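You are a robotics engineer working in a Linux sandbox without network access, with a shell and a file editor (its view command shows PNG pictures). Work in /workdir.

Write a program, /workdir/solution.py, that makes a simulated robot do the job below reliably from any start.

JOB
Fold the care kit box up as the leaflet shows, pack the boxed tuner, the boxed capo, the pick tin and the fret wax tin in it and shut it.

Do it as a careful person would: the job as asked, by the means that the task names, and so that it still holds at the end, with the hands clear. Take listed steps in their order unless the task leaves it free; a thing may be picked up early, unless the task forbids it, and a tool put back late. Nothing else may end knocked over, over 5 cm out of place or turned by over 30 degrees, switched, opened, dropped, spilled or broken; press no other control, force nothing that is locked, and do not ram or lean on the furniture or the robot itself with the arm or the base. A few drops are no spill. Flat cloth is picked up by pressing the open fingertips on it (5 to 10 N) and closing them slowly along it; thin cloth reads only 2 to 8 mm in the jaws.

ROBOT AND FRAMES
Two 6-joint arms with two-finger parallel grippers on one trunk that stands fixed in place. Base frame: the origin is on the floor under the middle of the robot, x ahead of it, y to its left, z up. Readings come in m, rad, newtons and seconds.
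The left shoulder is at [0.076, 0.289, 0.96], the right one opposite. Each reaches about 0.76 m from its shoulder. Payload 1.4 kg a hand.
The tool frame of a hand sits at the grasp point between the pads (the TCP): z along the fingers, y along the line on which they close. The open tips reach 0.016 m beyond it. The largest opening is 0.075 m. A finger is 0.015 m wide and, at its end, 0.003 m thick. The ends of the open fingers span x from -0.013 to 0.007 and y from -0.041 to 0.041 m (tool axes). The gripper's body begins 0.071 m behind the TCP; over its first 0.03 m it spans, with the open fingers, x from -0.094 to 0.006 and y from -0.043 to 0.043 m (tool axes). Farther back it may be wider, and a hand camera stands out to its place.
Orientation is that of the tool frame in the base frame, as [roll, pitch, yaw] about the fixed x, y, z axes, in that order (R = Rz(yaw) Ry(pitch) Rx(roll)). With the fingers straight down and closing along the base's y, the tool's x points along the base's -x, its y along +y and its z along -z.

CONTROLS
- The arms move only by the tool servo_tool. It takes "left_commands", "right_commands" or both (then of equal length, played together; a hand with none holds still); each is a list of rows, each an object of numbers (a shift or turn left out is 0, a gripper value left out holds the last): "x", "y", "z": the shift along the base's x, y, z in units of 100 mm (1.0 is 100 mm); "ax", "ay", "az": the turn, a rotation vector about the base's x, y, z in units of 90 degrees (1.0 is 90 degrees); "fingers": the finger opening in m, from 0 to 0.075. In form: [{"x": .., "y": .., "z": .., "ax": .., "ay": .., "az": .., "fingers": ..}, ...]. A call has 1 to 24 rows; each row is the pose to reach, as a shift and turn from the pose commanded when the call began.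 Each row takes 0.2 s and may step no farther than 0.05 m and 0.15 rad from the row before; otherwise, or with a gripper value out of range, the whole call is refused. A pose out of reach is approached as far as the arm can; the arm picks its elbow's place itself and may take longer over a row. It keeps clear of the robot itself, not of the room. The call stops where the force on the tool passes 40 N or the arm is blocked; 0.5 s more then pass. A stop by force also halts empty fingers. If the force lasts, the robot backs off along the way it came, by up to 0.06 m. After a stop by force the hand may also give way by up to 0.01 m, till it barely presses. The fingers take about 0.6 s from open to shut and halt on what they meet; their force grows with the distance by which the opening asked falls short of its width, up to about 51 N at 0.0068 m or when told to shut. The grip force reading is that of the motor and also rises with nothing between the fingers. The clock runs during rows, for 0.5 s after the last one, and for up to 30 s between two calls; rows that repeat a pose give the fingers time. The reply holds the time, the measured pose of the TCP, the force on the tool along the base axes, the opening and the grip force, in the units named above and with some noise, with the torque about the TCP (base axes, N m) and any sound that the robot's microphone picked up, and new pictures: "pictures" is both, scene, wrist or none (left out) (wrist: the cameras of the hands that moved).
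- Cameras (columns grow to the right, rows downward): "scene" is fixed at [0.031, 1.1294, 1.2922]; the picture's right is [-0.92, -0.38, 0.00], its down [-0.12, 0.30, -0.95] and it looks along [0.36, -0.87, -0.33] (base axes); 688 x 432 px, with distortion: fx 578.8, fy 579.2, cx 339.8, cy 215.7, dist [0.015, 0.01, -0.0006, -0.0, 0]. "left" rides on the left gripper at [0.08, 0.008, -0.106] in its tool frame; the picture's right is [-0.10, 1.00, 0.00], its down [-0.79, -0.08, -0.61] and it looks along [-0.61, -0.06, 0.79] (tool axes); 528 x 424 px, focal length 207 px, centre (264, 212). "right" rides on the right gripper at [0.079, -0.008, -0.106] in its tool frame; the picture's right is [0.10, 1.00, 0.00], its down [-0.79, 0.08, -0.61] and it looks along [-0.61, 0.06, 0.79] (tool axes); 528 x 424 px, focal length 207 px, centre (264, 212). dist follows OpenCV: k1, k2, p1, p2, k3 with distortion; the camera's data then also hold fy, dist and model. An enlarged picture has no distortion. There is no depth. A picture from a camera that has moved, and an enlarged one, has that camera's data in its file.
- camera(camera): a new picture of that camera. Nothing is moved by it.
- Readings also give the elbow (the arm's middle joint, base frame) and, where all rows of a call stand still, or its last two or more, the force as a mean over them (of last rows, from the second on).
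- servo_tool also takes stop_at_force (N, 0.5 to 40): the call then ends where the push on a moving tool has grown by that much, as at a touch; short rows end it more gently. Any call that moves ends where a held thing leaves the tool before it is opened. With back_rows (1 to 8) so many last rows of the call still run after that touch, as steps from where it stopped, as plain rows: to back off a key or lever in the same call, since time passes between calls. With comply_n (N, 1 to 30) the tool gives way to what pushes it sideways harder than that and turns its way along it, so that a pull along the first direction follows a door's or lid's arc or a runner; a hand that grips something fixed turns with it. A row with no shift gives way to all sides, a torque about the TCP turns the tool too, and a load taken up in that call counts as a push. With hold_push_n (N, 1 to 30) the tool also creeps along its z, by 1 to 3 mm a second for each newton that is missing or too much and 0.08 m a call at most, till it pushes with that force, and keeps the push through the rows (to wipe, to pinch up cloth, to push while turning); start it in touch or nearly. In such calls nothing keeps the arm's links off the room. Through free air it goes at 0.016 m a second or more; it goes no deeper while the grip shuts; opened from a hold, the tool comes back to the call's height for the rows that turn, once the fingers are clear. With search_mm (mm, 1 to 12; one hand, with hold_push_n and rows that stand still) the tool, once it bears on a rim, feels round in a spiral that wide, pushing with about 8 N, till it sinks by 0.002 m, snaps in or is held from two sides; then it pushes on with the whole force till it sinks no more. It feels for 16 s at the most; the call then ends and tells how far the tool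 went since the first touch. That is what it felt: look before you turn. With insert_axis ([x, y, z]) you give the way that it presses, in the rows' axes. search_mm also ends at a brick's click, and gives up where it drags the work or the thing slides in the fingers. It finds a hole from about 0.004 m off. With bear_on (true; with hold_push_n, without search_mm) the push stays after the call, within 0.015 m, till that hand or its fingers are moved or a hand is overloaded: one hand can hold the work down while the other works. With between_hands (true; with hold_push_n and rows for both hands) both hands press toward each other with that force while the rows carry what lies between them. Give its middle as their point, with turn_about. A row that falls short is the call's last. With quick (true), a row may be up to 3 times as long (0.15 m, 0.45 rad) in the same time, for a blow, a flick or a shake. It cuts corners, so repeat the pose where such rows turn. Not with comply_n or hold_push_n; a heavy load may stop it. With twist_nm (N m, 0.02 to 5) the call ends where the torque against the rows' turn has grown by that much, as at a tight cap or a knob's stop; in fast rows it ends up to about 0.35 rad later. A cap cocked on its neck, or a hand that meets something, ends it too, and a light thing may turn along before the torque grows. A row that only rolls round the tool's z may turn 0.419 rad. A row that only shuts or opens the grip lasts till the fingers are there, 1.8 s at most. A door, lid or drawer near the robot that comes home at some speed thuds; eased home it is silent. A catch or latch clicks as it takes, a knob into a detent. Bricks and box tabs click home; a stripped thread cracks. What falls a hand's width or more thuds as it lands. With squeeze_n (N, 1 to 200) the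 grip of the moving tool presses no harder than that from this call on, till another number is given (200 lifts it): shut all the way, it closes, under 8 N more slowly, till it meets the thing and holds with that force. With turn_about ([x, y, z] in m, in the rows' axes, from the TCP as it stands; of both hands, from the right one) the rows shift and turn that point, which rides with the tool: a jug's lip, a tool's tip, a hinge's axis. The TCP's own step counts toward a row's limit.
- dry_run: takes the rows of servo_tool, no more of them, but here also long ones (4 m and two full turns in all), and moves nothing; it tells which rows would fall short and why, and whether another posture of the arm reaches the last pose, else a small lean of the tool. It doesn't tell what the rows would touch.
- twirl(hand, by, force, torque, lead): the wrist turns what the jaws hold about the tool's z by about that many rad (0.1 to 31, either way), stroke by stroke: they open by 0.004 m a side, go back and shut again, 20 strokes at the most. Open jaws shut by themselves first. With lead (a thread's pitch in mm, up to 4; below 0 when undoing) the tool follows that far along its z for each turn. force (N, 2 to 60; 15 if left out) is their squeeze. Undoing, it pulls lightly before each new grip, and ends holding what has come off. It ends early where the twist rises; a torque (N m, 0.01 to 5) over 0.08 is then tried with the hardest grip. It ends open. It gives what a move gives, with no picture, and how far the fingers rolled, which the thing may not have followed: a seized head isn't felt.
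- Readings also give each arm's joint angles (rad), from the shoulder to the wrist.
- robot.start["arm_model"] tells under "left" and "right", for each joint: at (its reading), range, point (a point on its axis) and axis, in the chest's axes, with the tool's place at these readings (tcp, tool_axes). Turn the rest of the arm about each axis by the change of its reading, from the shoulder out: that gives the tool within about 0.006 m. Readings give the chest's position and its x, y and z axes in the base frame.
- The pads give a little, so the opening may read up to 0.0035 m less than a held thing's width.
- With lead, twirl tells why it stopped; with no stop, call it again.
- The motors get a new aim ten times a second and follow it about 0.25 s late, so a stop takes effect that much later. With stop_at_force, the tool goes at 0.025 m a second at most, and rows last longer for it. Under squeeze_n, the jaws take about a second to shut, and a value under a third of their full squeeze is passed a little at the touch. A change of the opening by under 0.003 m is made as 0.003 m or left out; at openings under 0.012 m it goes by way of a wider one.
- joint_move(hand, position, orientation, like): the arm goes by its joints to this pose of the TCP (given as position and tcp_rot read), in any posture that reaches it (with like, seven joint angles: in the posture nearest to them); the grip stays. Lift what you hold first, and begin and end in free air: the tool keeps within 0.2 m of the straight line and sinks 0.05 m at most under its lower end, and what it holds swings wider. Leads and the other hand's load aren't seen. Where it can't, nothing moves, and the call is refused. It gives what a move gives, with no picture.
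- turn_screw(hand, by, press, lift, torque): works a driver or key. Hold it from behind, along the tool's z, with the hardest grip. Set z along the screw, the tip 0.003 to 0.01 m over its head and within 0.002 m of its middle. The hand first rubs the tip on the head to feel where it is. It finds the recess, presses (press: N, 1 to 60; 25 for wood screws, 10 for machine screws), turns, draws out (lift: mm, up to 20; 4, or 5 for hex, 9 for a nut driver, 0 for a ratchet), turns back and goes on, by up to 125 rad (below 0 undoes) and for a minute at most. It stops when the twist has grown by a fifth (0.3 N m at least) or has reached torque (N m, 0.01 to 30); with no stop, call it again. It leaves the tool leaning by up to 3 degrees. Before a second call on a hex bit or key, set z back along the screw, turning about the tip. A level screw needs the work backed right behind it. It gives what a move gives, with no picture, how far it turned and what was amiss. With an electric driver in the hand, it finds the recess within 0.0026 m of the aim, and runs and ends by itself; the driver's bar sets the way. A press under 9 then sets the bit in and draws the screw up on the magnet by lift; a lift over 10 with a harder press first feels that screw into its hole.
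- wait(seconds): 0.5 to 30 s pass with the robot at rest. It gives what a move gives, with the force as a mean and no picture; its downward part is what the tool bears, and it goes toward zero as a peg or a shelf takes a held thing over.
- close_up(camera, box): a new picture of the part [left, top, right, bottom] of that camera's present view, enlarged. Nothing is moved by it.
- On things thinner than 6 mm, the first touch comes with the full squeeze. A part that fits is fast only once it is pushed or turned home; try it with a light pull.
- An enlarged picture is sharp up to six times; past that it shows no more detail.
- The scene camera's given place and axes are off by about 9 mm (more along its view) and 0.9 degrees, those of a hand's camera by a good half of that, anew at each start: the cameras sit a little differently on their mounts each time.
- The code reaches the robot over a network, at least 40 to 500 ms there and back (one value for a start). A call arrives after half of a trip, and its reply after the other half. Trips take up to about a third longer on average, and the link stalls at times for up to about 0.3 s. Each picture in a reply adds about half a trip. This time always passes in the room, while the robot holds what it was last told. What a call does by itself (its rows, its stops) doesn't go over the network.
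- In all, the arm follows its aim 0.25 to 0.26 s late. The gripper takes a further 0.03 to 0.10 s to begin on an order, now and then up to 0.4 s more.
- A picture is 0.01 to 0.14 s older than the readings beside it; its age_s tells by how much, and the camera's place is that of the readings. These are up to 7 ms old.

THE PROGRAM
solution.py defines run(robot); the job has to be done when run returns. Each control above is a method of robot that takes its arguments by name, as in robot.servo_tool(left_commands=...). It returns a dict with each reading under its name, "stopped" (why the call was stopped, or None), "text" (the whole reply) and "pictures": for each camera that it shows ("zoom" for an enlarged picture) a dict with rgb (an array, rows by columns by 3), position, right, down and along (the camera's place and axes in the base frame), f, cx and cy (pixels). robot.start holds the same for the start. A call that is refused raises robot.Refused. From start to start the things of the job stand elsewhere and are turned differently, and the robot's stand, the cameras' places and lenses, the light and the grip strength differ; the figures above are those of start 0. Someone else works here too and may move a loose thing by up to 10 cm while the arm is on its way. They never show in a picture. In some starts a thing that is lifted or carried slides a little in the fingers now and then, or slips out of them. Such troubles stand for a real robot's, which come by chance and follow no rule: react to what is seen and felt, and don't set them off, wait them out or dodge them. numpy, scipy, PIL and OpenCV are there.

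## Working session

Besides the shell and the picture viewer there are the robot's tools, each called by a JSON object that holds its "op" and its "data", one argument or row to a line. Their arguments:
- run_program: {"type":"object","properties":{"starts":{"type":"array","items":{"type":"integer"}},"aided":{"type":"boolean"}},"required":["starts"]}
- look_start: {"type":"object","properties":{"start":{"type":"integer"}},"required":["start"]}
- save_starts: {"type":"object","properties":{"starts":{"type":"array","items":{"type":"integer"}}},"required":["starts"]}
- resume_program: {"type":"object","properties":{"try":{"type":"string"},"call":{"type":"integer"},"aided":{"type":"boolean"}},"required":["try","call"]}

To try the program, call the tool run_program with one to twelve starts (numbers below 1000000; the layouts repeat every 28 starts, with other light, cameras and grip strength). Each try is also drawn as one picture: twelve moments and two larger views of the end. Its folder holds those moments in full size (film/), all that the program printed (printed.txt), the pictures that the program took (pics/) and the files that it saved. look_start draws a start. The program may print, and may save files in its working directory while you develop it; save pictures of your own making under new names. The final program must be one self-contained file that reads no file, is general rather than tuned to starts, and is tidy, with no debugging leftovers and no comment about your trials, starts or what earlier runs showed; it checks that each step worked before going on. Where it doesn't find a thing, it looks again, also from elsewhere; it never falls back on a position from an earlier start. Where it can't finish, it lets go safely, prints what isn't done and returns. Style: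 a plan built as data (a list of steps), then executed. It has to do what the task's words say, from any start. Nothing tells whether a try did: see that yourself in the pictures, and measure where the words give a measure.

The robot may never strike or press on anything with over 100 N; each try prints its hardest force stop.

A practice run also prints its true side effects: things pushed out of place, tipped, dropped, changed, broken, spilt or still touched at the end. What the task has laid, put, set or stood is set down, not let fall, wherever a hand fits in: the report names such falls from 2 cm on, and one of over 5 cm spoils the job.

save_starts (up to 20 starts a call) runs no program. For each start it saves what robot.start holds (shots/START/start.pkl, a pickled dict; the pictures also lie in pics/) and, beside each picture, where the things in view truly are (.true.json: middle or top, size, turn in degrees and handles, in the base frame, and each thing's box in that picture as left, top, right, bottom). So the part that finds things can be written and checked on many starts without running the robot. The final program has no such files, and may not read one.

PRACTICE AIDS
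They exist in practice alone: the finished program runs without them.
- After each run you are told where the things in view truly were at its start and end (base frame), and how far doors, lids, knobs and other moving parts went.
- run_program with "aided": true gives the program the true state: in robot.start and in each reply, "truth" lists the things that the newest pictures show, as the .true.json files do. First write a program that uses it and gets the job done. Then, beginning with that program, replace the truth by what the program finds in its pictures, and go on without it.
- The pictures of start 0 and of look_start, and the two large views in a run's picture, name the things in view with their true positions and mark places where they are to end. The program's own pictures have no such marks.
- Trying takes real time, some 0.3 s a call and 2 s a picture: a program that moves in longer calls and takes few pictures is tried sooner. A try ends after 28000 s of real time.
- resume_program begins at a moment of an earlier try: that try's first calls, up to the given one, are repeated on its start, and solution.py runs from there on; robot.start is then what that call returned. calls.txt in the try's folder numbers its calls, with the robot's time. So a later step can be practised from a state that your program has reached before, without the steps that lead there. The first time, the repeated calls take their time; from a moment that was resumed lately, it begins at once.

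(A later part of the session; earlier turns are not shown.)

{"op": "run_program", "data": {
  "starts": [1,2,4,5,7,8,9,10],
  "aided": true
}}

```text
start 1: the program ran to its end; ended at 616 s after 241 calls; force stops 0; side effects: none; picture: runs/089_start1/film.png
truly, at the start (base frame, m): care kit box middle [0.377, 0.125, 0.754], turned -176.0 degrees; boxed tuner middle [0.451, 0.469, 0.764], turned 40.0 degrees; care kit box inside top [0.378, 0.123, 0.756], turned -176.0 degrees; boxed capo middle [0.269, 0.436, 0.762], turned -69.0 degrees; pick tin middle [0.527, -0.251, 0.761], turned -15.0 degrees; fret wax tin middle [0.404, -0.301, 0.762], turned -74.0 degrees; care kit box right front ear middle [0.26, 0.22, 0.754], turned to -0.0 degrees (shut 90.0, open 0.0); care kit box wall top middle [0.369, 0.253, 0.754], turned to -0.0 degrees (shut 90.0, open 0.0); care kit box front wall middle [0.371, 0.225, 0.754], turned to -0.0 degrees (shut 90.0, open 0.0); care kit box inner wall middle [0.367, 0.28, 0.754], turned to 0.0 degrees (shut 90.0, open 0.0); care kit box right side middle [0.267, 0.117, 0.754], turned to 0.0 degrees (shut 90.0, open 0.0); care kit box left front ear middle [0.481, 0.235, 0.754], turned to -0.0 degrees (shut 90.0, open 0.0); packing board middle [0.381, 0.078, 0.746], turned -86.0 degrees; care kit box left side middle [0.488, 0.132, 0.754], turned to 0.0 degrees (shut 90.0, open 0.0); care kit box right back ear middle [0.274, 0.017, 0.754], turned to 0.0 degrees (shut 90.0, open 0.0); care kit box back wall middle [0.384, 0.024, 0.754], turned to -0.0 degrees (shut 90.0, open 0.0)
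truly, at the end (base frame, m): care kit box middle [0.393, 0.033, 0.754], turned -173.0 degrees; boxed tuner middle [0.451, 0.469, 0.764], turned 40.0 degrees; care kit box inside top [0.393, 0.031, 0.756], turned -173.0 degrees; boxed capo middle [0.269, 0.435, 0.762], turned -69.0 degrees; pick tin middle [0.482, -0.358, 0.748], turned -15.0 degrees; fret wax tin middle [0.399, -0.357, 0.749], turned -75.0 degrees; care kit box lid flap middle [0.427, -0.253, 0.755], turned to 0.2 degrees (shut 90.0, open 0.0); care kit box inner wall middle [0.376, 0.184, 0.767], turned to 24.5 degrees (shut 90.0, open 0.0); care kit box right lid wing middle [0.317, -0.177, 0.755], turned to 0.2 degrees (shut 90.0, open 0.0); teal t-shirt middle [0.558, -0.58, 0.772], its own corners (two of the hem, then the upper outer ends) [[0.479, -0.585, 0.741], [0.551, -0.576, 0.741], [0.608, -0.679, 0.741], [0.503, -0.504, 0.741]], the middle of its top edge [0.642, -0.603, 0.745], 20% lying open; care kit box lid middle [0.416, -0.162, 0.754], turned to 0.0 degrees (shut 90.0, open 0.0); care kit box wall top middle [0.378, 0.16, 0.755], turned to 5.9 degrees (shut 90.0, open 0.0); care kit box right front ear middle [0.29, 0.124, 0.778], turned to -1.3 degrees (shut 90.0, open 0.0); yellow plug middle [0.335, 0.713, 0.747], turned 168.0 degrees; blue plug middle [0.365, 0.713, 0.747], turned 31.0 degrees; care kit box front wall middle [0.382, 0.133, 0.755], turned to 0.0 degrees (shut 90.0, open 0.0)
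truly, parts that move: care kit box right front ear turns from 90 (shut) to 0 (open) degrees: -0 at the start, -1.7 to 0.1 on the way, -1.3 at the end; care kit box wall top turns from 90 (shut) to 0 (open) degrees: -0 at the start, -0 to 18.3 on the way, 5.9 at the end; care kit box front wall turns from 90 (shut) to 0 (open) degrees: -0 at the start, -1.2 to 0.1 on the way, 0 at the end; care kit box inner wall turns from 90 (shut) to 0 (open) degrees: 0 at the start, 0 to 53 on the way, 24.5 at the end; care kit box right side turns from 90 (shut) to 0 (open) degrees: 0 at the start, 0 to 134.7 on the way, 79.5 at the end; care kit box left front ear turns from 90 (shut) to 0 (open) degrees: -0 at the start, -0 to -0 on the way, 0 at the end; care kit box left side turns from 90 (shut) to 0 (open) degrees: 0 at the start, 0 to 0.2 on the way, 0.2 at the end; care kit box right back ear turns from 90 (shut) to 0 (open) degrees: 0 at the start, -0.9 to 0.1 on the way, -0.9 at the end
FAILED 7 slide the blank home
steps 7 calls 239 341s ['slide the blank out x2', 'start the inner wall x2', 'start the near side x2', 'slide the blank home x4']

start 2: the program ran to its end; ended at 1341 s after 563 calls; force stops 0; side effects: none; picture: runs/089_start2/film.png
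truly, at the start (base frame, m): care kit box middle [0.434, -0.042, 0.754], turned -179.0 degrees; boxed tuner middle [0.517, 0.292, 0.764], turned -43.0 degrees; care kit box inside top [0.435, -0.044, 0.756], turned -179.0 degrees; boxed capo middle [0.418, 0.317, 0.758], turned -43.0 degrees; pick tin middle [0.567, -0.355, 0.761], turned 9.0 degrees; fret wax tin middle [0.496, -0.499, 0.755], turned 2.0 degrees; care kit box right back ear middle [0.325, -0.143, 0.754], turned to 0.0 degrees (shut 90.0, open 0.0); care kit box right lid wing middle [0.336, -0.242, 0.754], turned to 0.0 degrees (shut 90.0, open 0.0); care kit box back wall middle [0.435, -0.143, 0.754], turned to -0.0 degrees (shut 90.0, open 0.0); care kit box lid middle [0.436, -0.238, 0.754], turned to 0.0 degrees (shut 90.0, open 0.0); packing board middle [0.435, -0.089, 0.746], turned -89.0 degrees; care kit box right side middle [0.324, -0.043, 0.754], turned to 0.0 degrees (shut 90.0, open 0.0); care kit box right front ear middle [0.323, 0.059, 0.754], turned to -0.0 degrees (shut 90.0, open 0.0); care kit box lid flap middle [0.437, -0.329, 0.754], turned to 0.0 degrees (shut 90.0, open 0.0); care kit box left lid wing middle [0.537, -0.24, 0.754], turned to 0.0 degrees (shut 90.0, open 0.0); care kit box left back ear middle [0.546, -0.141, 0.754], turned to 0.0 degrees (shut 90.0, open 0.0)
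truly, at the end (base frame, m): care kit box middle [0.375, 0.038, 0.754], turned -179.0 degrees; boxed tuner middle [0.337, 0.386, 0.751], turned 30.0 degrees; care kit box inside top [0.375, 0.036, 0.756], turned -179.0 degrees; boxed capo middle [0.418, 0.321, 0.757], turned -43.0 degrees; pick tin middle [0.434, -0.436, 0.761], turned -111.0 degrees; fret wax tin middle [0.494, -0.505, 0.749], turned 7.0 degrees; care kit box lid flap middle [0.38, -0.249, 0.755], turned to 0.2 degrees (shut 90.0, open 0.0); care kit box wall top middle [0.374, 0.145, 0.796], turned to 29.3 degrees (shut 90.0, open 0.0); care kit box lid middle [0.378, -0.158, 0.754], turned to 0.0 degrees (shut 90.0, open 0.0); care kit box right lid wing middle [0.278, -0.163, 0.755], turned to 0.2 degrees (shut 90.0, open 0.0); care kit box inner wall middle [0.374, 0.122, 0.806], turned to 81.3 degrees (shut 90.0, open 0.0); care kit box front wall middle [0.374, 0.13, 0.774], turned to 52.3 degrees (shut 90.0, open 0.0); care kit box left lid wing middle [0.479, -0.16, 0.755], turned to 0.2 degrees (shut 90.0, open 0.0); care kit box right front ear middle [0.313, 0.115, 0.783], turned to 81.9 degrees (shut 90.0, open 0.0); care kit box left front ear middle [0.436, 0.115, 0.783], turned to 84.6 degrees (shut 90.0, open 0.0); packing board middle [0.435, -0.088, 0.746], turned -89.0 degrees
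truly, parts that move: care kit box right back ear turns from 90 (shut) to 0 (open) degrees: 0 at the start, -0.4 to 142.7 on the way, 83.8 at the end; care kit box right lid wing turns from 90 (shut) to 0 (open) degrees: 0 at the start, 0 to 0.3 on the way, 0.2 at the end; care kit box back wall turns from 90 (shut) to 0 (open) degrees: -0 at the start, -0.5 to 0.3 on the way, -0 at the end; care kit box lid turns from 90 (shut) to 0 (open) degrees: 0 at the start, -0.1 to 3.3 on the way, 0 at the end; care kit box right side turns from 90 (shut) to 0 (open) degrees: 0 at the start, 0 to 134.3 on the way, 81.4 at the end; care kit box right front ear turns from 90 (shut) to 0 (open) degrees: -0 at the start, -1.3 to 136.9 on the way, 81.9 at the end; care kit box lid flap turns from 90 (shut) to 0 (open) degrees: 0 at the start, 0 to 0.3 on the way, 0.2 at the end; care kit box left lid wing turns from 90 (shut) to 0 (open) degrees: 0 at the start, 0 to 0.3 on the way, 0.2 at the end
roll the front wall over: stopped in row 2 (left hand): the arm was blocked (hand on something outside); the commanded pose is now the measured one
FAILED 16 roll the front wall over
steps 16 calls 561 896s ['start the inner wall x2', 'start the near side x2', 'fold the far back ear in x2', 'roll the front wall over x5']

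start 4: the program ran to its end; ended at 970 s after 363 calls; force stops 0; side effects: none; picture: runs/089_start4/film.png
truly, at the start (base frame, m): care kit box middle [0.508, 0.005, 0.754], turned -179.0 degrees; boxed tuner middle [0.541, 0.225, 0.764], turned 91.0 degrees; care kit box inside top [0.508, 0.003, 0.756], turned -179.0 degrees; boxed capo middle [0.375, 0.206, 0.762], turned -156.0 degrees; pick tin middle [0.473, -0.445, 0.757], turned -27.0 degrees; fret wax tin middle [0.572, -0.45, 0.756], turned 114.0 degrees; care kit box right lid wing middle [0.41, -0.196, 0.754], turned to 0.0 degrees (shut 90.0, open 0.0); care kit box right back ear middle [0.399, -0.097, 0.754], turned to 0.0 degrees (shut 90.0, open 0.0); care kit box right front ear middle [0.397, 0.106, 0.754], turned to -0.0 degrees (shut 90.0, open 0.0); care kit box right side middle [0.398, 0.004, 0.754], turned to 0.0 degrees (shut 90.0, open 0.0); care kit box lid middle [0.51, -0.192, 0.754], turned to 0.0 degrees (shut 90.0, open 0.0); care kit box back wall middle [0.509, -0.096, 0.754], turned to -0.0 degrees (shut 90.0, open 0.0); care kit box lid flap middle [0.511, -0.282, 0.754], turned to 0.0 degrees (shut 90.0, open 0.0); packing board middle [0.509, -0.042, 0.746], turned -89.0 degrees; care kit box front wall middle [0.507, 0.106, 0.754], turned to -0.0 degrees (shut 90.0, open 0.0); care kit box wall top middle [0.507, 0.133, 0.754], turned to 0.0 degrees (shut 90.0, open 0.0)
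truly, at the end (base frame, m): care kit box middle [0.411, 0.031, 0.755], turned -177.0 degrees; care kit box inside top [0.411, 0.029, 0.756], turned -177.0 degrees; pick tin middle [0.473, -0.447, 0.756], turned -27.0 degrees; fret wax tin middle [0.572, -0.452, 0.755], turned 115.0 degrees; care kit box lid flap middle [0.428, -0.256, 0.755], turned to 0.1 degrees (shut 90.0, open 0.0); care kit box inner wall middle [0.401, 0.182, 0.767], turned to 30.8 degrees (shut 90.0, open 0.0); care kit box right lid wing middle [0.323, -0.174, 0.755], turned to 0.2 degrees (shut 90.0, open 0.0); care kit box wall top middle [0.403, 0.159, 0.755], turned to 1.0 degrees (shut 90.0, open 0.0); care kit box lid middle [0.423, -0.165, 0.754], turned to -0.0 degrees (shut 90.0, open 0.0); care kit box front wall middle [0.404, 0.131, 0.755], turned to -0.0 degrees (shut 90.0, open 0.0); care kit box right front ear middle [0.339, 0.105, 0.786], turned to 78.8 degrees (shut 90.0, open 0.0); care kit box left front ear middle [0.472, 0.111, 0.786], turned to 83.3 degrees (shut 90.0, open 0.0); care kit box left lid wing middle [0.523, -0.162, 0.755], turned to 0.2 degrees (shut 90.0, open 0.0); care kit box right back ear middle [0.347, -0.05, 0.786], turned to 83.7 degrees (shut 90.0, open 0.0); care kit box back wall middle [0.417, -0.07, 0.754], turned to 0.0 degrees (shut 90.0, open 0.0); care kit box right side middle [0.317, 0.025, 0.778], turned to 72.1 degrees (shut 90.0, open 0.0)
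truly, parts that move: care kit box right lid wing turns from 90 (shut) to 0 (open) degrees: 0 at the start, 0 to 0.2 on the way, 0.2 at the end; care kit box right back ear turns from 90 (shut) to 0 (open) degrees: 0 at the start, -0.2 to 142.6 on the way, 83.7 at the end; care kit box right front ear turns from 90 (shut) to 0 (open) degrees: -0 at the start, -1.4 to 134.5 on the way, 78.8 at the end; care kit box right side turns from 90 (shut) to 0 (open) degrees: 0 at the start, 0 to 133.7 on the way, 72.1 at the end; care kit box lid turns from 90 (shut) to 0 (open) degrees: 0 at the start, -0.3 to 0.1 on the way, -0 at the end; care kit box back wall turns from 90 (shut) to 0 (open) degrees: -0 at the start, -0.5 to 0.5 on the way, 0 at the end; care kit box lid flap turns from 90 (shut) to 0 (open) degrees: 0 at the start, 0 to 0.1 on the way, 0.1 at the end; care kit box front wall turns from 90 (shut) to 0 (open) degrees: -0 at the start, -0.4 to 0.3 on the way, -0 at the end
FAILED 14 stand the far side up
steps 14 calls 361 611s ['start the inner wall x3', 'start the near side x2', 'start the far side x2', 'fold the far back ear in x2', 'stand the far side up x3']

start 5: the program ran to its end; ended at 1414 s after 644 calls; force stops 0; side effects: none; picture: runs/089_start5/film.png
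truly, at the start (base frame, m): care kit box middle [0.417, 0.104, 0.754], turned 174.0 degrees; boxed tuner middle [0.397, 0.391, 0.764], turned 69.0 degrees; care kit box inside top [0.416, 0.102, 0.756], turned 174.0 degrees; boxed capo middle [0.312, 0.437, 0.756], turned -149.0 degrees; pick tin middle [0.507, -0.235, 0.761], turned -177.0 degrees; fret wax tin middle [0.251, -0.259, 0.762], turned 22.0 degrees; care kit box right lid wing middle [0.297, -0.084, 0.754], turned to 0.0 degrees (shut 90.0, open 0.0); care kit box lid middle [0.397, -0.091, 0.754], turned to 0.0 degrees (shut 90.0, open 0.0); care kit box inner wall middle [0.432, 0.258, 0.754], turned to 0.0 degrees (shut 90.0, open 0.0); care kit box right front ear middle [0.317, 0.217, 0.754], turned to -0.0 degrees (shut 90.0, open 0.0); care kit box right back ear middle [0.297, 0.015, 0.754], turned to 0.0 degrees (shut 90.0, open 0.0); care kit box wall top middle [0.43, 0.231, 0.754], turned to -0.0 degrees (shut 90.0, open 0.0); care kit box back wall middle [0.407, 0.004, 0.754], turned to -0.0 degrees (shut 90.0, open 0.0); care kit box front wall middle [0.427, 0.204, 0.754], turned to -0.0 degrees (shut 90.0, open 0.0); care kit box lid flap middle [0.388, -0.182, 0.754], turned to 0.0 degrees (shut 90.0, open 0.0); packing board middle [0.385, 0.018, 0.746], turned -89.0 degrees
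truly, at the end (base frame, m): care kit box middle [0.376, 0.002, 0.754], turned -178.0 degrees; boxed tuner middle [0.397, 0.392, 0.764], turned 69.0 degrees; care kit box inside top [0.376, 0.001, 0.756], turned -178.0 degrees; boxed capo middle [0.311, 0.44, 0.749], turned -150.0 degrees; pick tin middle [0.395, -0.421, 0.748], turned 138.0 degrees; fret wax tin middle [0.313, -0.421, 0.749], turned -83.0 degrees; care kit box lid flap middle [0.388, -0.285, 0.755], turned to 0.2 degrees (shut 90.0, open 0.0); care kit box right lid wing middle [0.284, -0.201, 0.755], turned to 0.2 degrees (shut 90.0, open 0.0); care kit box lid middle [0.384, -0.194, 0.754], turned to 0.0 degrees (shut 90.0, open 0.0); yellow plug middle [0.335, 0.663, 0.747], turned 168.0 degrees; yellow plug middle [0.295, 0.663, 0.747], turned 119.0 degrees; blue plug middle [0.365, 0.663, 0.747], turned 31.0 degrees; red plug middle [0.265, 0.663, 0.747], turned 171.0 degrees; care kit box inner wall middle [0.369, 0.151, 0.771], turned to 42.3 degrees (shut 90.0, open 0.0); blue plug middle [0.405, 0.663, 0.747], turned 170.0 degrees; care kit box left lid wing middle [0.484, -0.193, 0.755], turned to 0.1 degrees (shut 90.0, open 0.0)
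truly, parts that move: care kit box right lid wing turns from 90 (shut) to 0 (open) degrees: 0 at the start, 0 to 0.3 on the way, 0.2 at the end; care kit box lid turns from 90 (shut) to 0 (open) degrees: 0 at the start, -0.1 to 0.1 on the way, 0 at the end; care kit box inner wall turns from 90 (shut) to 0 (open) degrees: 0 at the start, -0.1 to 82.4 on the way, 42.3 at the end; care kit box right front ear turns from 90 (shut) to 0 (open) degrees: -0 at the start, -2 to 141 on the way, 82.4 at the end; care kit box right back ear turns from 90 (shut) to 0 (open) degrees: 0 at the start, -0.1 to 144.6 on the way, 84.9 at the end; care kit box wall top turns from 90 (shut) to 0 (open) degrees: -0 at the start, -0 to 10.5 on the way, 0.5 at the end; care kit box back wall turns from 90 (shut) to 0 (open) degrees: -0 at the start, -0.5 to 0.3 on the way, -0 at the end; care kit box front wall turns from 90 (shut) to 0 (open) degrees: -0 at the start, -0.4 to 14 on the way, -0 at the end
FAILED 16 roll the front wall over
steps 16 calls 639 867s ['start the inner wall x3', 'roll the front wall over x5']

start 7: the program ran to its end; ended at 1881 s after 721 calls; force stops 0; side effects: none; picture: runs/089_start7/film.png
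truly, at the start (base frame, m): care kit box middle [0.481, 0.061, 0.754], turned -180.0 degrees; boxed tuner middle [0.593, 0.363, 0.764], turned 142.0 degrees; care kit box inside top [0.481, 0.059, 0.756], turned -180.0 degrees; boxed capo middle [0.369, 0.361, 0.762], turned 16.0 degrees; pick tin middle [0.595, -0.301, 0.761], turned -121.0 degrees; fret wax tin middle [0.357, -0.326, 0.762], turned 81.0 degrees; care kit box right lid wing middle [0.383, -0.139, 0.754], turned to 0.0 degrees (shut 90.0, open 0.0); care kit box right back ear middle [0.372, -0.04, 0.754], turned to 0.0 degrees (shut 90.0, open 0.0); care kit box lid middle [0.483, -0.136, 0.754], turned to 0.0 degrees (shut 90.0, open 0.0); care kit box back wall middle [0.482, -0.04, 0.754], turned to -0.0 degrees (shut 90.0, open 0.0); care kit box right side middle [0.371, 0.06, 0.754], turned to 0.0 degrees (shut 90.0, open 0.0); care kit box lid flap middle [0.483, -0.227, 0.754], turned to 0.0 degrees (shut 90.0, open 0.0); red plug middle [0.325, 0.663, 0.747], turned 13.0 degrees; packing board middle [0.482, 0.014, 0.746], turned -90.0 degrees; red plug middle [0.365, 0.663, 0.747], turned 171.0 degrees; yellow plug middle [0.395, 0.663, 0.747], turned 119.0 degrees
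truly, at the end (base frame, m): care kit box middle [0.414, 0.022, 0.754], turned 175.0 degrees; boxed tuner middle [0.376, 0.053, 0.767], turned 175.0 degrees; care kit box inside top [0.414, 0.021, 0.756], turned 175.0 degrees; boxed capo middle [0.455, 0.048, 0.765], turned -6.0 degrees; pick tin middle [0.374, -0.005, 0.764], turned -173.0 degrees; fret wax tin middle [0.442, -0.009, 0.765], turned 155.0 degrees; care kit box lid flap middle [0.396, -0.19, 0.901], turned to 64.1 degrees (shut 90.0, open 0.0); care kit box lid middle [0.4, -0.143, 0.835], turned to -0.0 degrees (shut 90.0, open 0.0); care kit box right lid wing middle [0.32, -0.126, 0.85], turned to 91.1 degrees (shut 90.0, open 0.0); care kit box left lid wing middle [0.482, -0.139, 0.85], turned to 93.3 degrees (shut 90.0, open 0.0); care kit box right front ear middle [0.363, 0.1, 0.779], turned to 89.7 degrees (shut 90.0, open 0.0); care kit box wall top middle [0.42, 0.095, 0.803], turned to 82.1 degrees (shut 90.0, open 0.0); care kit box front wall middle [0.421, 0.099, 0.779], turned to 89.5 degrees (shut 90.0, open 0.0); care kit box inner wall middle [0.42, 0.092, 0.78], turned to 96.9 degrees (shut 90.0, open 0.0); care kit box back wall middle [0.406, -0.072, 0.771], turned to 42.1 degrees (shut 90.0, open 0.0); care kit box right back ear middle [0.348, -0.048, 0.779], turned to 84.9 degrees (shut 90.0, open 0.0)
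truly, parts that move: care kit box right lid wing turns from 90 (shut) to 0 (open) degrees: 0 at the start, 0 to 155.9 on the way, 91.1 at the end; care kit box right back ear turns from 90 (shut) to 0 (open) degrees: 0 at the start, -0.4 to 140.8 on the way, 84.9 at the end; care kit box lid turns from 90 (shut) to 0 (open) degrees: 0 at the start, -0.7 to 9.8 on the way, -0 at the end; care kit box back wall turns from 90 (shut) to 0 (open) degrees: -0 at the start, -0.7 to 42.8 on the way, 42.1 at the end; care kit box right side turns from 90 (shut) to 0 (open) degrees: 0 at the start, 0 to 134.3 on the way, 88.8 at the end; care kit box lid flap turns from 90 (shut) to 0 (open) degrees: 0 at the start, 0 to 109.9 on the way, 64.1 at the end; care kit box right front ear turns from 90 (shut) to 0 (open) degrees: -0 at the start, -1.3 to 140.3 on the way, 89.7 at the end; care kit box front wall turns from 90 (shut) to 0 (open) degrees: -0 at the start, -0.3 to 90.6 on the way, 89.5 at the end
check the packing: no hand can move the boxed capo
check the packing: no hand can move the pick tin
check the packing: no hand can move the pick tin
FAILED 31 check the packing
steps 31 calls 719 1117s ['start the inner wall x2', 'start the near side x2', 'pack the boxed tuner x2', 'pack the fret wax tin x2', 'check the packing x4']

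start 8: the program ran to its end; ended at 1783 s after 741 calls; force stops 0; side effects: none; picture: runs/089_start8/film.png
truly, at the start (base frame, m): care kit box middle [0.363, 0.07, 0.754], turned -180.0 degrees; boxed tuner middle [0.394, 0.38, 0.764], turned 10.0 degrees; care kit box inside top [0.363, 0.069, 0.756], turned -180.0 degrees; boxed capo middle [0.293, 0.299, 0.762], turned 104.0 degrees; pick tin middle [0.47, -0.313, 0.761], turned -131.0 degrees; fret wax tin middle [0.283, -0.338, 0.762], turned -48.0 degrees; care kit box right front ear middle [0.252, 0.172, 0.754], turned to -0.0 degrees (shut 90.0, open 0.0); care kit box front wall middle [0.362, 0.171, 0.754], turned to -0.0 degrees (shut 90.0, open 0.0); care kit box right side middle [0.252, 0.07, 0.754], turned to 0.0 degrees (shut 90.0, open 0.0); care kit box wall top middle [0.362, 0.199, 0.754], turned to -0.0 degrees (shut 90.0, open 0.0); care kit box right lid wing middle [0.264, -0.13, 0.754], turned to 0.0 degrees (shut 90.0, open 0.0); care kit box right back ear middle [0.253, -0.031, 0.754], turned to 0.0 degrees (shut 90.0, open 0.0); care kit box inner wall middle [0.362, 0.225, 0.754], turned to 0.0 degrees (shut 90.0, open 0.0); packing board middle [0.363, 0.024, 0.746], turned -90.0 degrees; care kit box lid middle [0.364, -0.126, 0.754], turned to 0.0 degrees (shut 90.0, open 0.0); care kit box back wall middle [0.364, -0.03, 0.754], turned to -0.0 degrees (shut 90.0, open 0.0)
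truly, at the end (base frame, m): care kit box middle [0.383, 0.027, 0.754], turned 180.0 degrees; boxed tuner middle [0.344, 0.056, 0.767], turned -1.0 degrees; care kit box inside top [0.383, 0.026, 0.756], turned 180.0 degrees; boxed capo middle [0.416, 0.061, 0.765], turned 179.0 degrees; pick tin middle [0.346, -0.006, 0.764], turned -86.0 degrees; fret wax tin middle [0.416, -0.012, 0.765], turned 70.0 degrees; care kit box lid flap middle [0.381, -0.178, 0.908], turned to 58.5 degrees (shut 90.0, open 0.0); care kit box right lid wing middle [0.299, -0.124, 0.851], turned to 89.0 degrees (shut 90.0, open 0.0); care kit box lid middle [0.382, -0.136, 0.837], turned to 10.3 degrees (shut 90.0, open 0.0); care kit box left lid wing middle [0.463, -0.125, 0.851], turned to 93.1 degrees (shut 90.0, open 0.0); care kit box wall top middle [0.383, 0.101, 0.803], turned to 79.0 degrees (shut 90.0, open 0.0); care kit box right front ear middle [0.325, 0.101, 0.779], turned to 89.8 degrees (shut 90.0, open 0.0); care kit box front wall middle [0.383, 0.104, 0.779], turned to 89.5 degrees (shut 90.0, open 0.0); teal t-shirt middle [0.558, -0.631, 0.772], its own corners (two of the hem, then the upper outer ends) [[0.479, -0.635, 0.741], [0.551, -0.627, 0.741], [0.607, -0.729, 0.741], [0.503, -0.554, 0.741]], the middle of its top edge [0.642, -0.653, 0.745], 20% lying open; care kit box inner wall middle [0.383, 0.097, 0.78], turned to 100.0 degrees (shut 90.0, open 0.0); care kit box back wall middle [0.382, -0.068, 0.769], turned to 37.3 degrees (shut 90.0, open 0.0)
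truly, parts that move: care kit box right front ear turns from 90 (shut) to 0 (open) degrees: -0 at the start, -1.4 to 134.9 on the way, 89.8 at the end; care kit box front wall turns from 90 (shut) to 0 (open) degrees: -0 at the start, -0.6 to 90.6 on the way, 89.5 at the end; care kit box right side turns from 90 (shut) to 0 (open) degrees: 0 at the start, 0 to 134.7 on the way, 88.6 at the end; care kit box wall top turns from 90 (shut) to 0 (open) degrees: -0 at the start, -0 to 84.4 on the way, 79 at the end; care kit box right lid wing turns from 90 (shut) to 0 (open) degrees: 0 at the start, 0 to 156 on the way, 89 at the end; care kit box right back ear turns from 90 (shut) to 0 (open) degrees: 0 at the start, -0.9 to 143.2 on the way, 84.7 at the end; care kit box inner wall turns from 90 (shut) to 0 (open) degrees: 0 at the start, -0.1 to 133.6 on the way, 100 at the end; care kit box lid turns from 90 (shut) to 0 (open) degrees: 0 at the start, -0.1 to 25.8 on the way, 10.3 at the end
check the packing: no hand can move the fret wax tin
check the packing: no hand can move the fret wax tin
FAILED 31 check the packing
steps 31 calls 739 1088s ['start the inner wall x2', 'start the far side x2', 'fold the far back ear in x2', 'check the packing x4']

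start 9: the program ran to its end; ended at 91 s after 35 calls; force stops 0; side effects: none; picture: runs/089_start9/film.png
truly, at the start (base frame, m): care kit box middle [0.518, 0.085, 0.754], turned -171.0 degrees; boxed tuner middle [0.548, 0.343, 0.764], turned -25.0 degrees; care kit box inside top [0.519, 0.083, 0.756], turned -171.0 degrees; boxed capo middle [0.345, 0.322, 0.762], turned -17.0 degrees; pick tin middle [0.456, -0.346, 0.756], turned 62.0 degrees; fret wax tin middle [0.599, -0.348, 0.757], turned 44.0 degrees; care kit box right front ear middle [0.393, 0.168, 0.754], turned to -0.0 degrees (shut 90.0, open 0.0); care kit box right side middle [0.409, 0.067, 0.754], turned to -0.0 degrees (shut 90.0, open 0.0); care kit box right back ear middle [0.426, -0.032, 0.754], turned to 0.0 degrees (shut 90.0, open 0.0); care kit box right lid wing middle [0.452, -0.128, 0.754], turned to 0.0 degrees (shut 90.0, open 0.0); care kit box wall top middle [0.497, 0.212, 0.754], turned to 0.0 degrees (shut 90.0, open 0.0); care kit box front wall middle [0.502, 0.185, 0.754], turned to -0.0 degrees (shut 90.0, open 0.0); care kit box inner wall middle [0.493, 0.238, 0.754], turned to 0.0 degrees (shut 90.0, open 0.0); packing board middle [0.485, 0.059, 0.746], turned -92.0 degrees; care kit box lid middle [0.55, -0.109, 0.754], turned to 0.0 degrees (shut 90.0, open 0.0); care kit box back wall middle [0.535, -0.014, 0.754], turned to -0.0 degrees (shut 90.0, open 0.0)
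truly, at the end (base frame, m): care kit box middle [0.518, 0.085, 0.754], turned -171.0 degrees; boxed tuner middle [0.548, 0.343, 0.764], turned -25.0 degrees; care kit box inside top [0.519, 0.083, 0.756], turned -171.0 degrees; boxed capo middle [0.345, 0.322, 0.762], turned -17.0 degrees; pick tin middle [0.456, -0.346, 0.756], turned 62.0 degrees; fret wax tin middle [0.599, -0.348, 0.757], turned 44.0 degrees; care kit box inner wall middle [0.493, 0.238, 0.754], turned to 0.0 degrees (shut 90.0, open 0.0); care kit box right front ear middle [0.393, 0.168, 0.754], turned to -0.0 degrees (shut 90.0, open 0.0); care kit box wall top middle [0.497, 0.212, 0.754], turned to 0.0 degrees (shut 90.0, open 0.0); care kit box front wall middle [0.502, 0.185, 0.754], turned to -0.0 degrees (shut 90.0, open 0.0); care kit box right lid wing middle [0.452, -0.128, 0.754], turned to 0.0 degrees (shut 90.0, open 0.0); care kit box lid flap middle [0.565, -0.198, 0.754], turned to 0.0 degrees (shut 90.0, open 0.0); care kit box left front ear middle [0.611, 0.204, 0.754], turned to -0.0 degrees (shut 90.0, open 0.0); teal t-shirt middle [0.658, -0.581, 0.772], its own corners (two of the hem, then the upper outer ends) [[0.579, -0.585, 0.741], [0.651, -0.577, 0.741], [0.707, -0.679, 0.741], [0.603, -0.504, 0.741]], the middle of its top edge [0.742, -0.603, 0.745], 20% lying open; care kit box right side middle [0.409, 0.067, 0.754], turned to -0.0 degrees (shut 90.0, open 0.0); care kit box lid middle [0.55, -0.109, 0.754], turned to 0.0 degrees (shut 90.0, open 0.0)
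truly, parts that move: care kit box right front ear turns from 90 (shut) to 0 (open) degrees: -0 at the start, -0 to -0 on the way, -0 at the end; care kit box right side turns from 90 (shut) to 0 (open) degrees: -0 at the start, -0 to -0 on the way, -0 at the end; care kit box right back ear turns from 90 (shut) to 0 (open) degrees: 0 at the start, 0 to 0 on the way, 0 at the end; care kit box right lid wing turns from 90 (shut) to 0 (open) degrees: 0 at the start, 0 to 0 on the way, 0 at the end; care kit box wall top turns from 90 (shut) to 0 (open) degrees: 0 at the start, 0 to 0 on the way, 0 at the end; care kit box front wall turns from 90 (shut) to 0 (open) degrees: -0 at the start, -0 to -0 on the way, -0 at the end; care kit box inner wall turns from 90 (shut) to 0 (open) degrees: 0 at the start, 0 to 0 on the way, 0 at the end; care kit box lid turns from 90 (shut) to 0 (open) degrees: 0 at the start, 0 to 0 on the way, 0 at the end
find the blank: the left camera does not show the blank well
find the blank: the left camera does not show the blank well
find the blank: the left camera does not show the blank well
FAILED 0 find the blank
steps 0 calls 33 50s ['find the blank x3']

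start 10: the program ran to its end; ended at 1056 s after 451 calls; force stops 0; side effects: none; picture: runs/089_start10/film.png
truly, at the start (base frame, m): care kit box middle [0.423, 0.015, 0.754], turned -178.0 degrees; boxed tuner middle [0.451, 0.339, 0.764], turned 111.0 degrees; care kit box inside top [0.423, 0.014, 0.756], turned -178.0 degrees; boxed capo middle [0.307, 0.292, 0.762], turned -53.0 degrees; pick tin middle [0.38, -0.401, 0.761], turned 11.0 degrees; fret wax tin middle [0.298, -0.387, 0.762], turned -26.0 degrees; care kit box right front ear middle [0.309, 0.114, 0.754], turned to -0.0 degrees (shut 90.0, open 0.0); care kit box right lid wing middle [0.329, -0.187, 0.754], turned to 0.0 degrees (shut 90.0, open 0.0); care kit box lid middle [0.429, -0.181, 0.754], turned to 0.0 degrees (shut 90.0, open 0.0); care kit box right back ear middle [0.316, -0.088, 0.754], turned to 0.0 degrees (shut 90.0, open 0.0); care kit box wall top middle [0.419, 0.143, 0.754], turned to -0.0 degrees (shut 90.0, open 0.0); care kit box inner wall middle [0.418, 0.17, 0.754], turned to 0.0 degrees (shut 90.0, open 0.0); care kit box front wall middle [0.42, 0.116, 0.754], turned to -0.0 degrees (shut 90.0, open 0.0); care kit box back wall middle [0.426, -0.085, 0.754], turned to -0.0 degrees (shut 90.0, open 0.0); care kit box lid flap middle [0.432, -0.272, 0.754], turned to 0.0 degrees (shut 90.0, open 0.0); care kit box right side middle [0.313, 0.012, 0.754], turned to 0.0 degrees (shut 90.0, open 0.0)
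truly, at the end (base frame, m): care kit box middle [0.387, 0.036, 0.754], turned -174.0 degrees; boxed tuner middle [0.451, 0.339, 0.764], turned 111.0 degrees; care kit box inside top [0.388, 0.034, 0.756], turned -174.0 degrees; boxed capo middle [0.328, 0.311, 0.762], turned -1.0 degrees; pick tin middle [0.379, -0.401, 0.761], turned 11.0 degrees; fret wax tin middle [0.298, -0.386, 0.762], turned -26.0 degrees; care kit box lid flap middle [0.416, -0.25, 0.755], turned to 0.2 degrees (shut 90.0, open 0.0); care kit box right lid wing middle [0.308, -0.172, 0.755], turned to 0.2 degrees (shut 90.0, open 0.0); care kit box lid middle [0.407, -0.159, 0.754], turned to -0.0 degrees (shut 90.0, open 0.0); care kit box wall top middle [0.38, 0.109, 0.803], turned to 77.0 degrees (shut 90.0, open 0.0); care kit box front wall middle [0.38, 0.112, 0.779], turned to 89.6 degrees (shut 90.0, open 0.0); care kit box inner wall middle [0.38, 0.105, 0.78], turned to 102.0 degrees (shut 90.0, open 0.0); care kit box left lid wing middle [0.507, -0.152, 0.755], turned to 0.1 degrees (shut 90.0, open 0.0); care kit box back wall middle [0.398, -0.064, 0.754], turned to 0.0 degrees (shut 90.0, open 0.0); care kit box right back ear middle [0.336, -0.047, 0.778], turned to 81.3 degrees (shut 90.0, open 0.0); teal t-shirt middle [0.608, -0.681, 0.772], its own corners (two of the hem, then the upper outer ends) [[0.529, -0.685, 0.741], [0.601, -0.677, 0.741], [0.657, -0.779, 0.741], [0.553, -0.604, 0.741]], the middle of its top edge [0.692, -0.703, 0.745], 20% lying open
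truly, parts that move: care kit box right front ear turns from 90 (shut) to 0 (open) degrees: -0 at the start, -1.3 to 138.8 on the way, 89.6 at the end; care kit box right lid wing turns from 90 (shut) to 0 (open) degrees: 0 at the start, 0 to 0.3 on the way, 0.2 at the end; care kit box lid turns from 90 (shut) to 0 (open) degrees: 0 at the start, -0.2 to 3.3 on the way, -0 at the end; care kit box right back ear turns from 90 (shut) to 0 (open) degrees: 0 at the start, -0.5 to 138.4 on the way, 81.3 at the end; care kit box wall top turns from 90 (shut) to 0 (open) degrees: -0 at the start, -0 to 79.8 on the way, 77 at the end; care kit box inner wall turns from 90 (shut) to 0 (open) degrees: 0 at the start, 0 to 138.9 on the way, 102 at the end; care kit box front wall turns from 90 (shut) to 0 (open) degrees: -0 at the start, -0.4 to 90.7 on the way, 89.6 at the end; care kit box back wall turns from 90 (shut) to 0 (open) degrees: -0 at the start, -0.5 to 0.3 on the way, 0 at the end
roll the front wall over: stopped in row 2 (left hand): the arm was blocked (hand on something outside); the commanded pose is now the measured one
FAILED 17 slide the box out
steps 17 calls 447 683s ['start the inner wall x2', 'start the far side x2', 'fold the far back ear in x2', 'roll the front wall over x2', 'slide the box out x4']
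```

```bash
cd /workdir; ./sm 089
```

```text
== 089_start1 |0: . |1: s(25 err 9) s(25 err 9) s s |2: s s s s |3: . . |4: I=12/9 I=27/24 |5: N=5/6 N=20/23 |6: N=83/80 |7: . . . .
== 089_start10 |0: . |1: s(25 err 11) s(25 err 9) s s |2: s(27 err 10) s(37 err 10) |3: . |4: I=15/17 I=29/31 |5: N=18/20 |6: N=83/79 |7: |8: F=16/21 F=30/34 |9: [5,0,0]F=77/79!@192 |10: F=68/70,FF=85/84 |11: N=77/73,NF=83/82 |12: F=62/64,FB=65/66 [5,0,0]F=68/69,FB=83/84!@253 |13: N=69/72,NB=81/82 |14: [6,-2,0]F=79/80!@280 |15: N=80/79 |16: <>> 376 heard click, click> <TROUBLE 376 Trouble('stopped in row 2 (left hand): the arm was blocked (hand on something outside); the comman> W=90/90,I=99/102 |17: <f 392 r False want [  13. -214.   -0.] is [  17. -211.    4.] [-4.  0.  8.]> <f 392 l False want [25. 11. -0.] is [-17.  37.   1.] [-0.  4. 34.]> . <f 408 r False want [  13. -214.   -0.] is [  17. -211.    4.] [-4. -1.  9.]> <f 408 l False want [26. 10. -0.] is [-17.  39.   0.] [-6.  7. 35.]> . <f 424 r False want [  14. -214.   -0.] is [  18. -212.    5.] [-5. -1.  8.]> <f 424 l False want [25. 11. -0.] is [-15.  37.   1.] [-5.  7. 34.]> . <f 440 r False want [  16. -216.   -0.] is [  20. -212.    5.] [-1.  0.  7.]> <f 440 l False want [29.  9. -0.] is [-14.  38.   2.] [-7.  6. 31.]> .
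== 089_start2 |0: . |1: s s s s |2: s s s s |3: . |4: I=15/16 I=29/31 |5: N=16/18 N=25/28 |6: N=83/79 |7: . |8: F=17/20 |9: F=77/79 |10: F=67/69,FF=86/84 |11: N=75/73,NF=83/81 |12: F=64/64,FB=65/67 F=68/68,FB=81/84 |13: N=74/73,NB=84/84 |14: F=78/80 |15: N=81/80 |16: <TROUBLE 404 Trouble('stopped in row 2 (left hand): the arm was blocked (hand on something outside); the comman> W=52/53,I=89/79 <f 446 l False want [-20.  48.  33.] is [-23.  48.  41.] [ 3. -3. 33.]> W=51/52,I=81/81 <f 480 l False want [-20.  44.  40.] is [-19.  46.  45.] [ 2. -1. 28.]> W=52/52,I=80/79 <f 514 l False want [-20.  48.  33.] is [-22.  49.  42.] [ 2. -4. 32.]> W=52/52,I=80/79 <f 555 l False want [-20.  48.  33.] is [-25.  48.  41.] [ 1. -2. 29.]> W=51/52,I=78/81,NF=89/82!@561
== 089_start4 |0: . |1: s(25 err 11) s(25 err 9) s(25 err 10) s |2: s(27 err 12) s(37 err 9) s(39 err 10) s(49 err 11) |3: . |4: I=10/10 I=17/19 I=29/31 |5: N=7/9 N=23/24 |6: N=84/79 |7: . |8: F=14/16 F=26/30 |9: [6,0,1]F=69/72!@250 |10: [6,0,1]F=61/62,FF=87/84!@264 |11: N=74/74,NF=82/79 |12: F=56/57,FB=65/65 F=59/61,FB=82/83 |13: N=71/72,NB=84/84 |14: [6,0,1]F=71/73!@341 [6,0,0]F=71/73!@351 [6,0,1]F=71/73!@361
== 089_start5 |0: . |1: s(27 err 10) s(27 err 11) s s |2: s s s s |3: . |4: I=5/4 I=17/20 I=43/43 |5: N=19/20 |6: N=83/78 |7: . |8: [5,2,-1]F=18/20!@197 |9: [5,1,0]F=77/79!@221 |10: F=67/68,FF=82/84 |11: N=75/72,NF=83/83 |12: [5,2,0]F=66/69,FB=85/86!@271 |13: N=70/71,NB=84/86 |14: F=78/80 |15: N=79/79 |16: W=-1/0,I=36/42,F=77/70!@380 W=-0/0,I=36/42,F=74/64!@448 W=-0/-0,I=36/42 W=-1/-0,I=36/42 W=-0/-0,I=35/42
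== 089_start7 |0: . |1: s(25 err 8) s s s |2: s s s s |3: . |4: I=13/15 I=25/27 |5: N=16/17 N=25/26 |6: N=82/79 |7: . |8: F=18/20 |9: F=75/78 |10: [5,0,0]F=67/68,FF=87/85!@221 |11: N=75/74,NF=84/83 |12: [6,1,0]F=65/67,FB=86/85!@254 |13: N=73/72,NB=84/83 |14: F=77/78 |15: N=82/80 |16: <>> 381 heard click, click> W=90/89,I=99/96 |17: . |18: NW=17/20 |19: NW=93/91 |20: . |21: [1,-5,0]FW=25/26!@485 |22: FW=91/93 |23: [0,-5,0]LF=21/24!@531 |24: LF=62/64 |25: B=18/19 |26: B=43/43 |27: s s(602 err 13) s s s |28: s s |29: s s(642 err 9) |30: s s(655 err 10) s(658 err 13) s s |31: s(672 err 8) s s(672 err 53) s <TROUBLE 672 Trouble('no hand can move the boxed capo')> . s(683 err 8) s s(683 err 105) s <TROUBLE 683 Trouble('no hand can move the pick tin')> . s s s(692 err 122) s <TROUBLE 692 Trouble('no hand can move the pick tin')> . s s s(703 err 337) s s s s
== 089_start8 |0: . |1: s(27 err 13) s(27 err 13) s(27 err 18) s(27 err 20) |2: s(30 err 22) s(40 err 23) s(42 err 19) s(52 err 19) s(55 err 15) s(65 err 16) |3: . |4: I=15/15 I=29/31 |5: N=18/20 |6: N=83/79 |7: |8: F=12/18 F=25/32!@198 |9: [7,-3,0]F=76/78!@225 |10: [5,-2,-1]F=65/68,FF=83/84!@242 |11: N=78/74,NF=80/80 |12: [6,-3,-1]F=62/63,FB=68/66!@275 [5,-2,-1]F=65/67,FB=83/83!@294 |13: N=76/73,NB=85/85 |14: F=76/78 |15: N=79/80 |16: <>> 404 heard click, click> W=90/89,I=99/96 |17: . |18: NW=22/23 |19: NW=91/89 |20: . |21: [1,-6,0]FW=19/20!@512 |22: [0,-6,-1]FW=90/93!@539 |23: [0,-8,0]LF=23/24!@555 |24: [0,-6,0]LF=56/59!@581 |25: B=20/15,L=0/10!@598 |26: B=44/37,L=0/10!@617 |27: s(619 err 15) s(629 err 23) |28: s(631 err 17) s(641 err 23) |29: s(644 err 20) s(655 err 22) |30: s(658 err 23) s(669 err 18) |31: s(672 err 24) s(672 err 24) s(672 err 24) s(672 err 29) s(676 err 19) <TROUBLE 676 Trouble('no hand can move the fret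 wax tin')> B=44/37,L=0/10!@686 s(688 err 22) s(688 err 22) s(688 err 22) s(688 err 27) s(692 err 20) <TROUBLE 692 Trouble('no hand can move the fret wax tin')> B=44/37,L=0/10!@702 s(704 err 22) s(704 err 21) s(704 err 21) s(704 err 27) s(708 err 16) s(710 err 17) s(720 err 19) s(723 err 22) s(723 err 21) s(723 err 22) s(723 err 29) s(727 err 16) s(729 err 21) s(739 err 18)
== 089_start9 |0: <TROUBLE 7 Trouble('the left camera does not show the blank well')> <TROUBLE 21 Trouble('the left camera does not show the blank well')> <TROUBLE 33 Trouble('the left camera does not show the blank well')>
```

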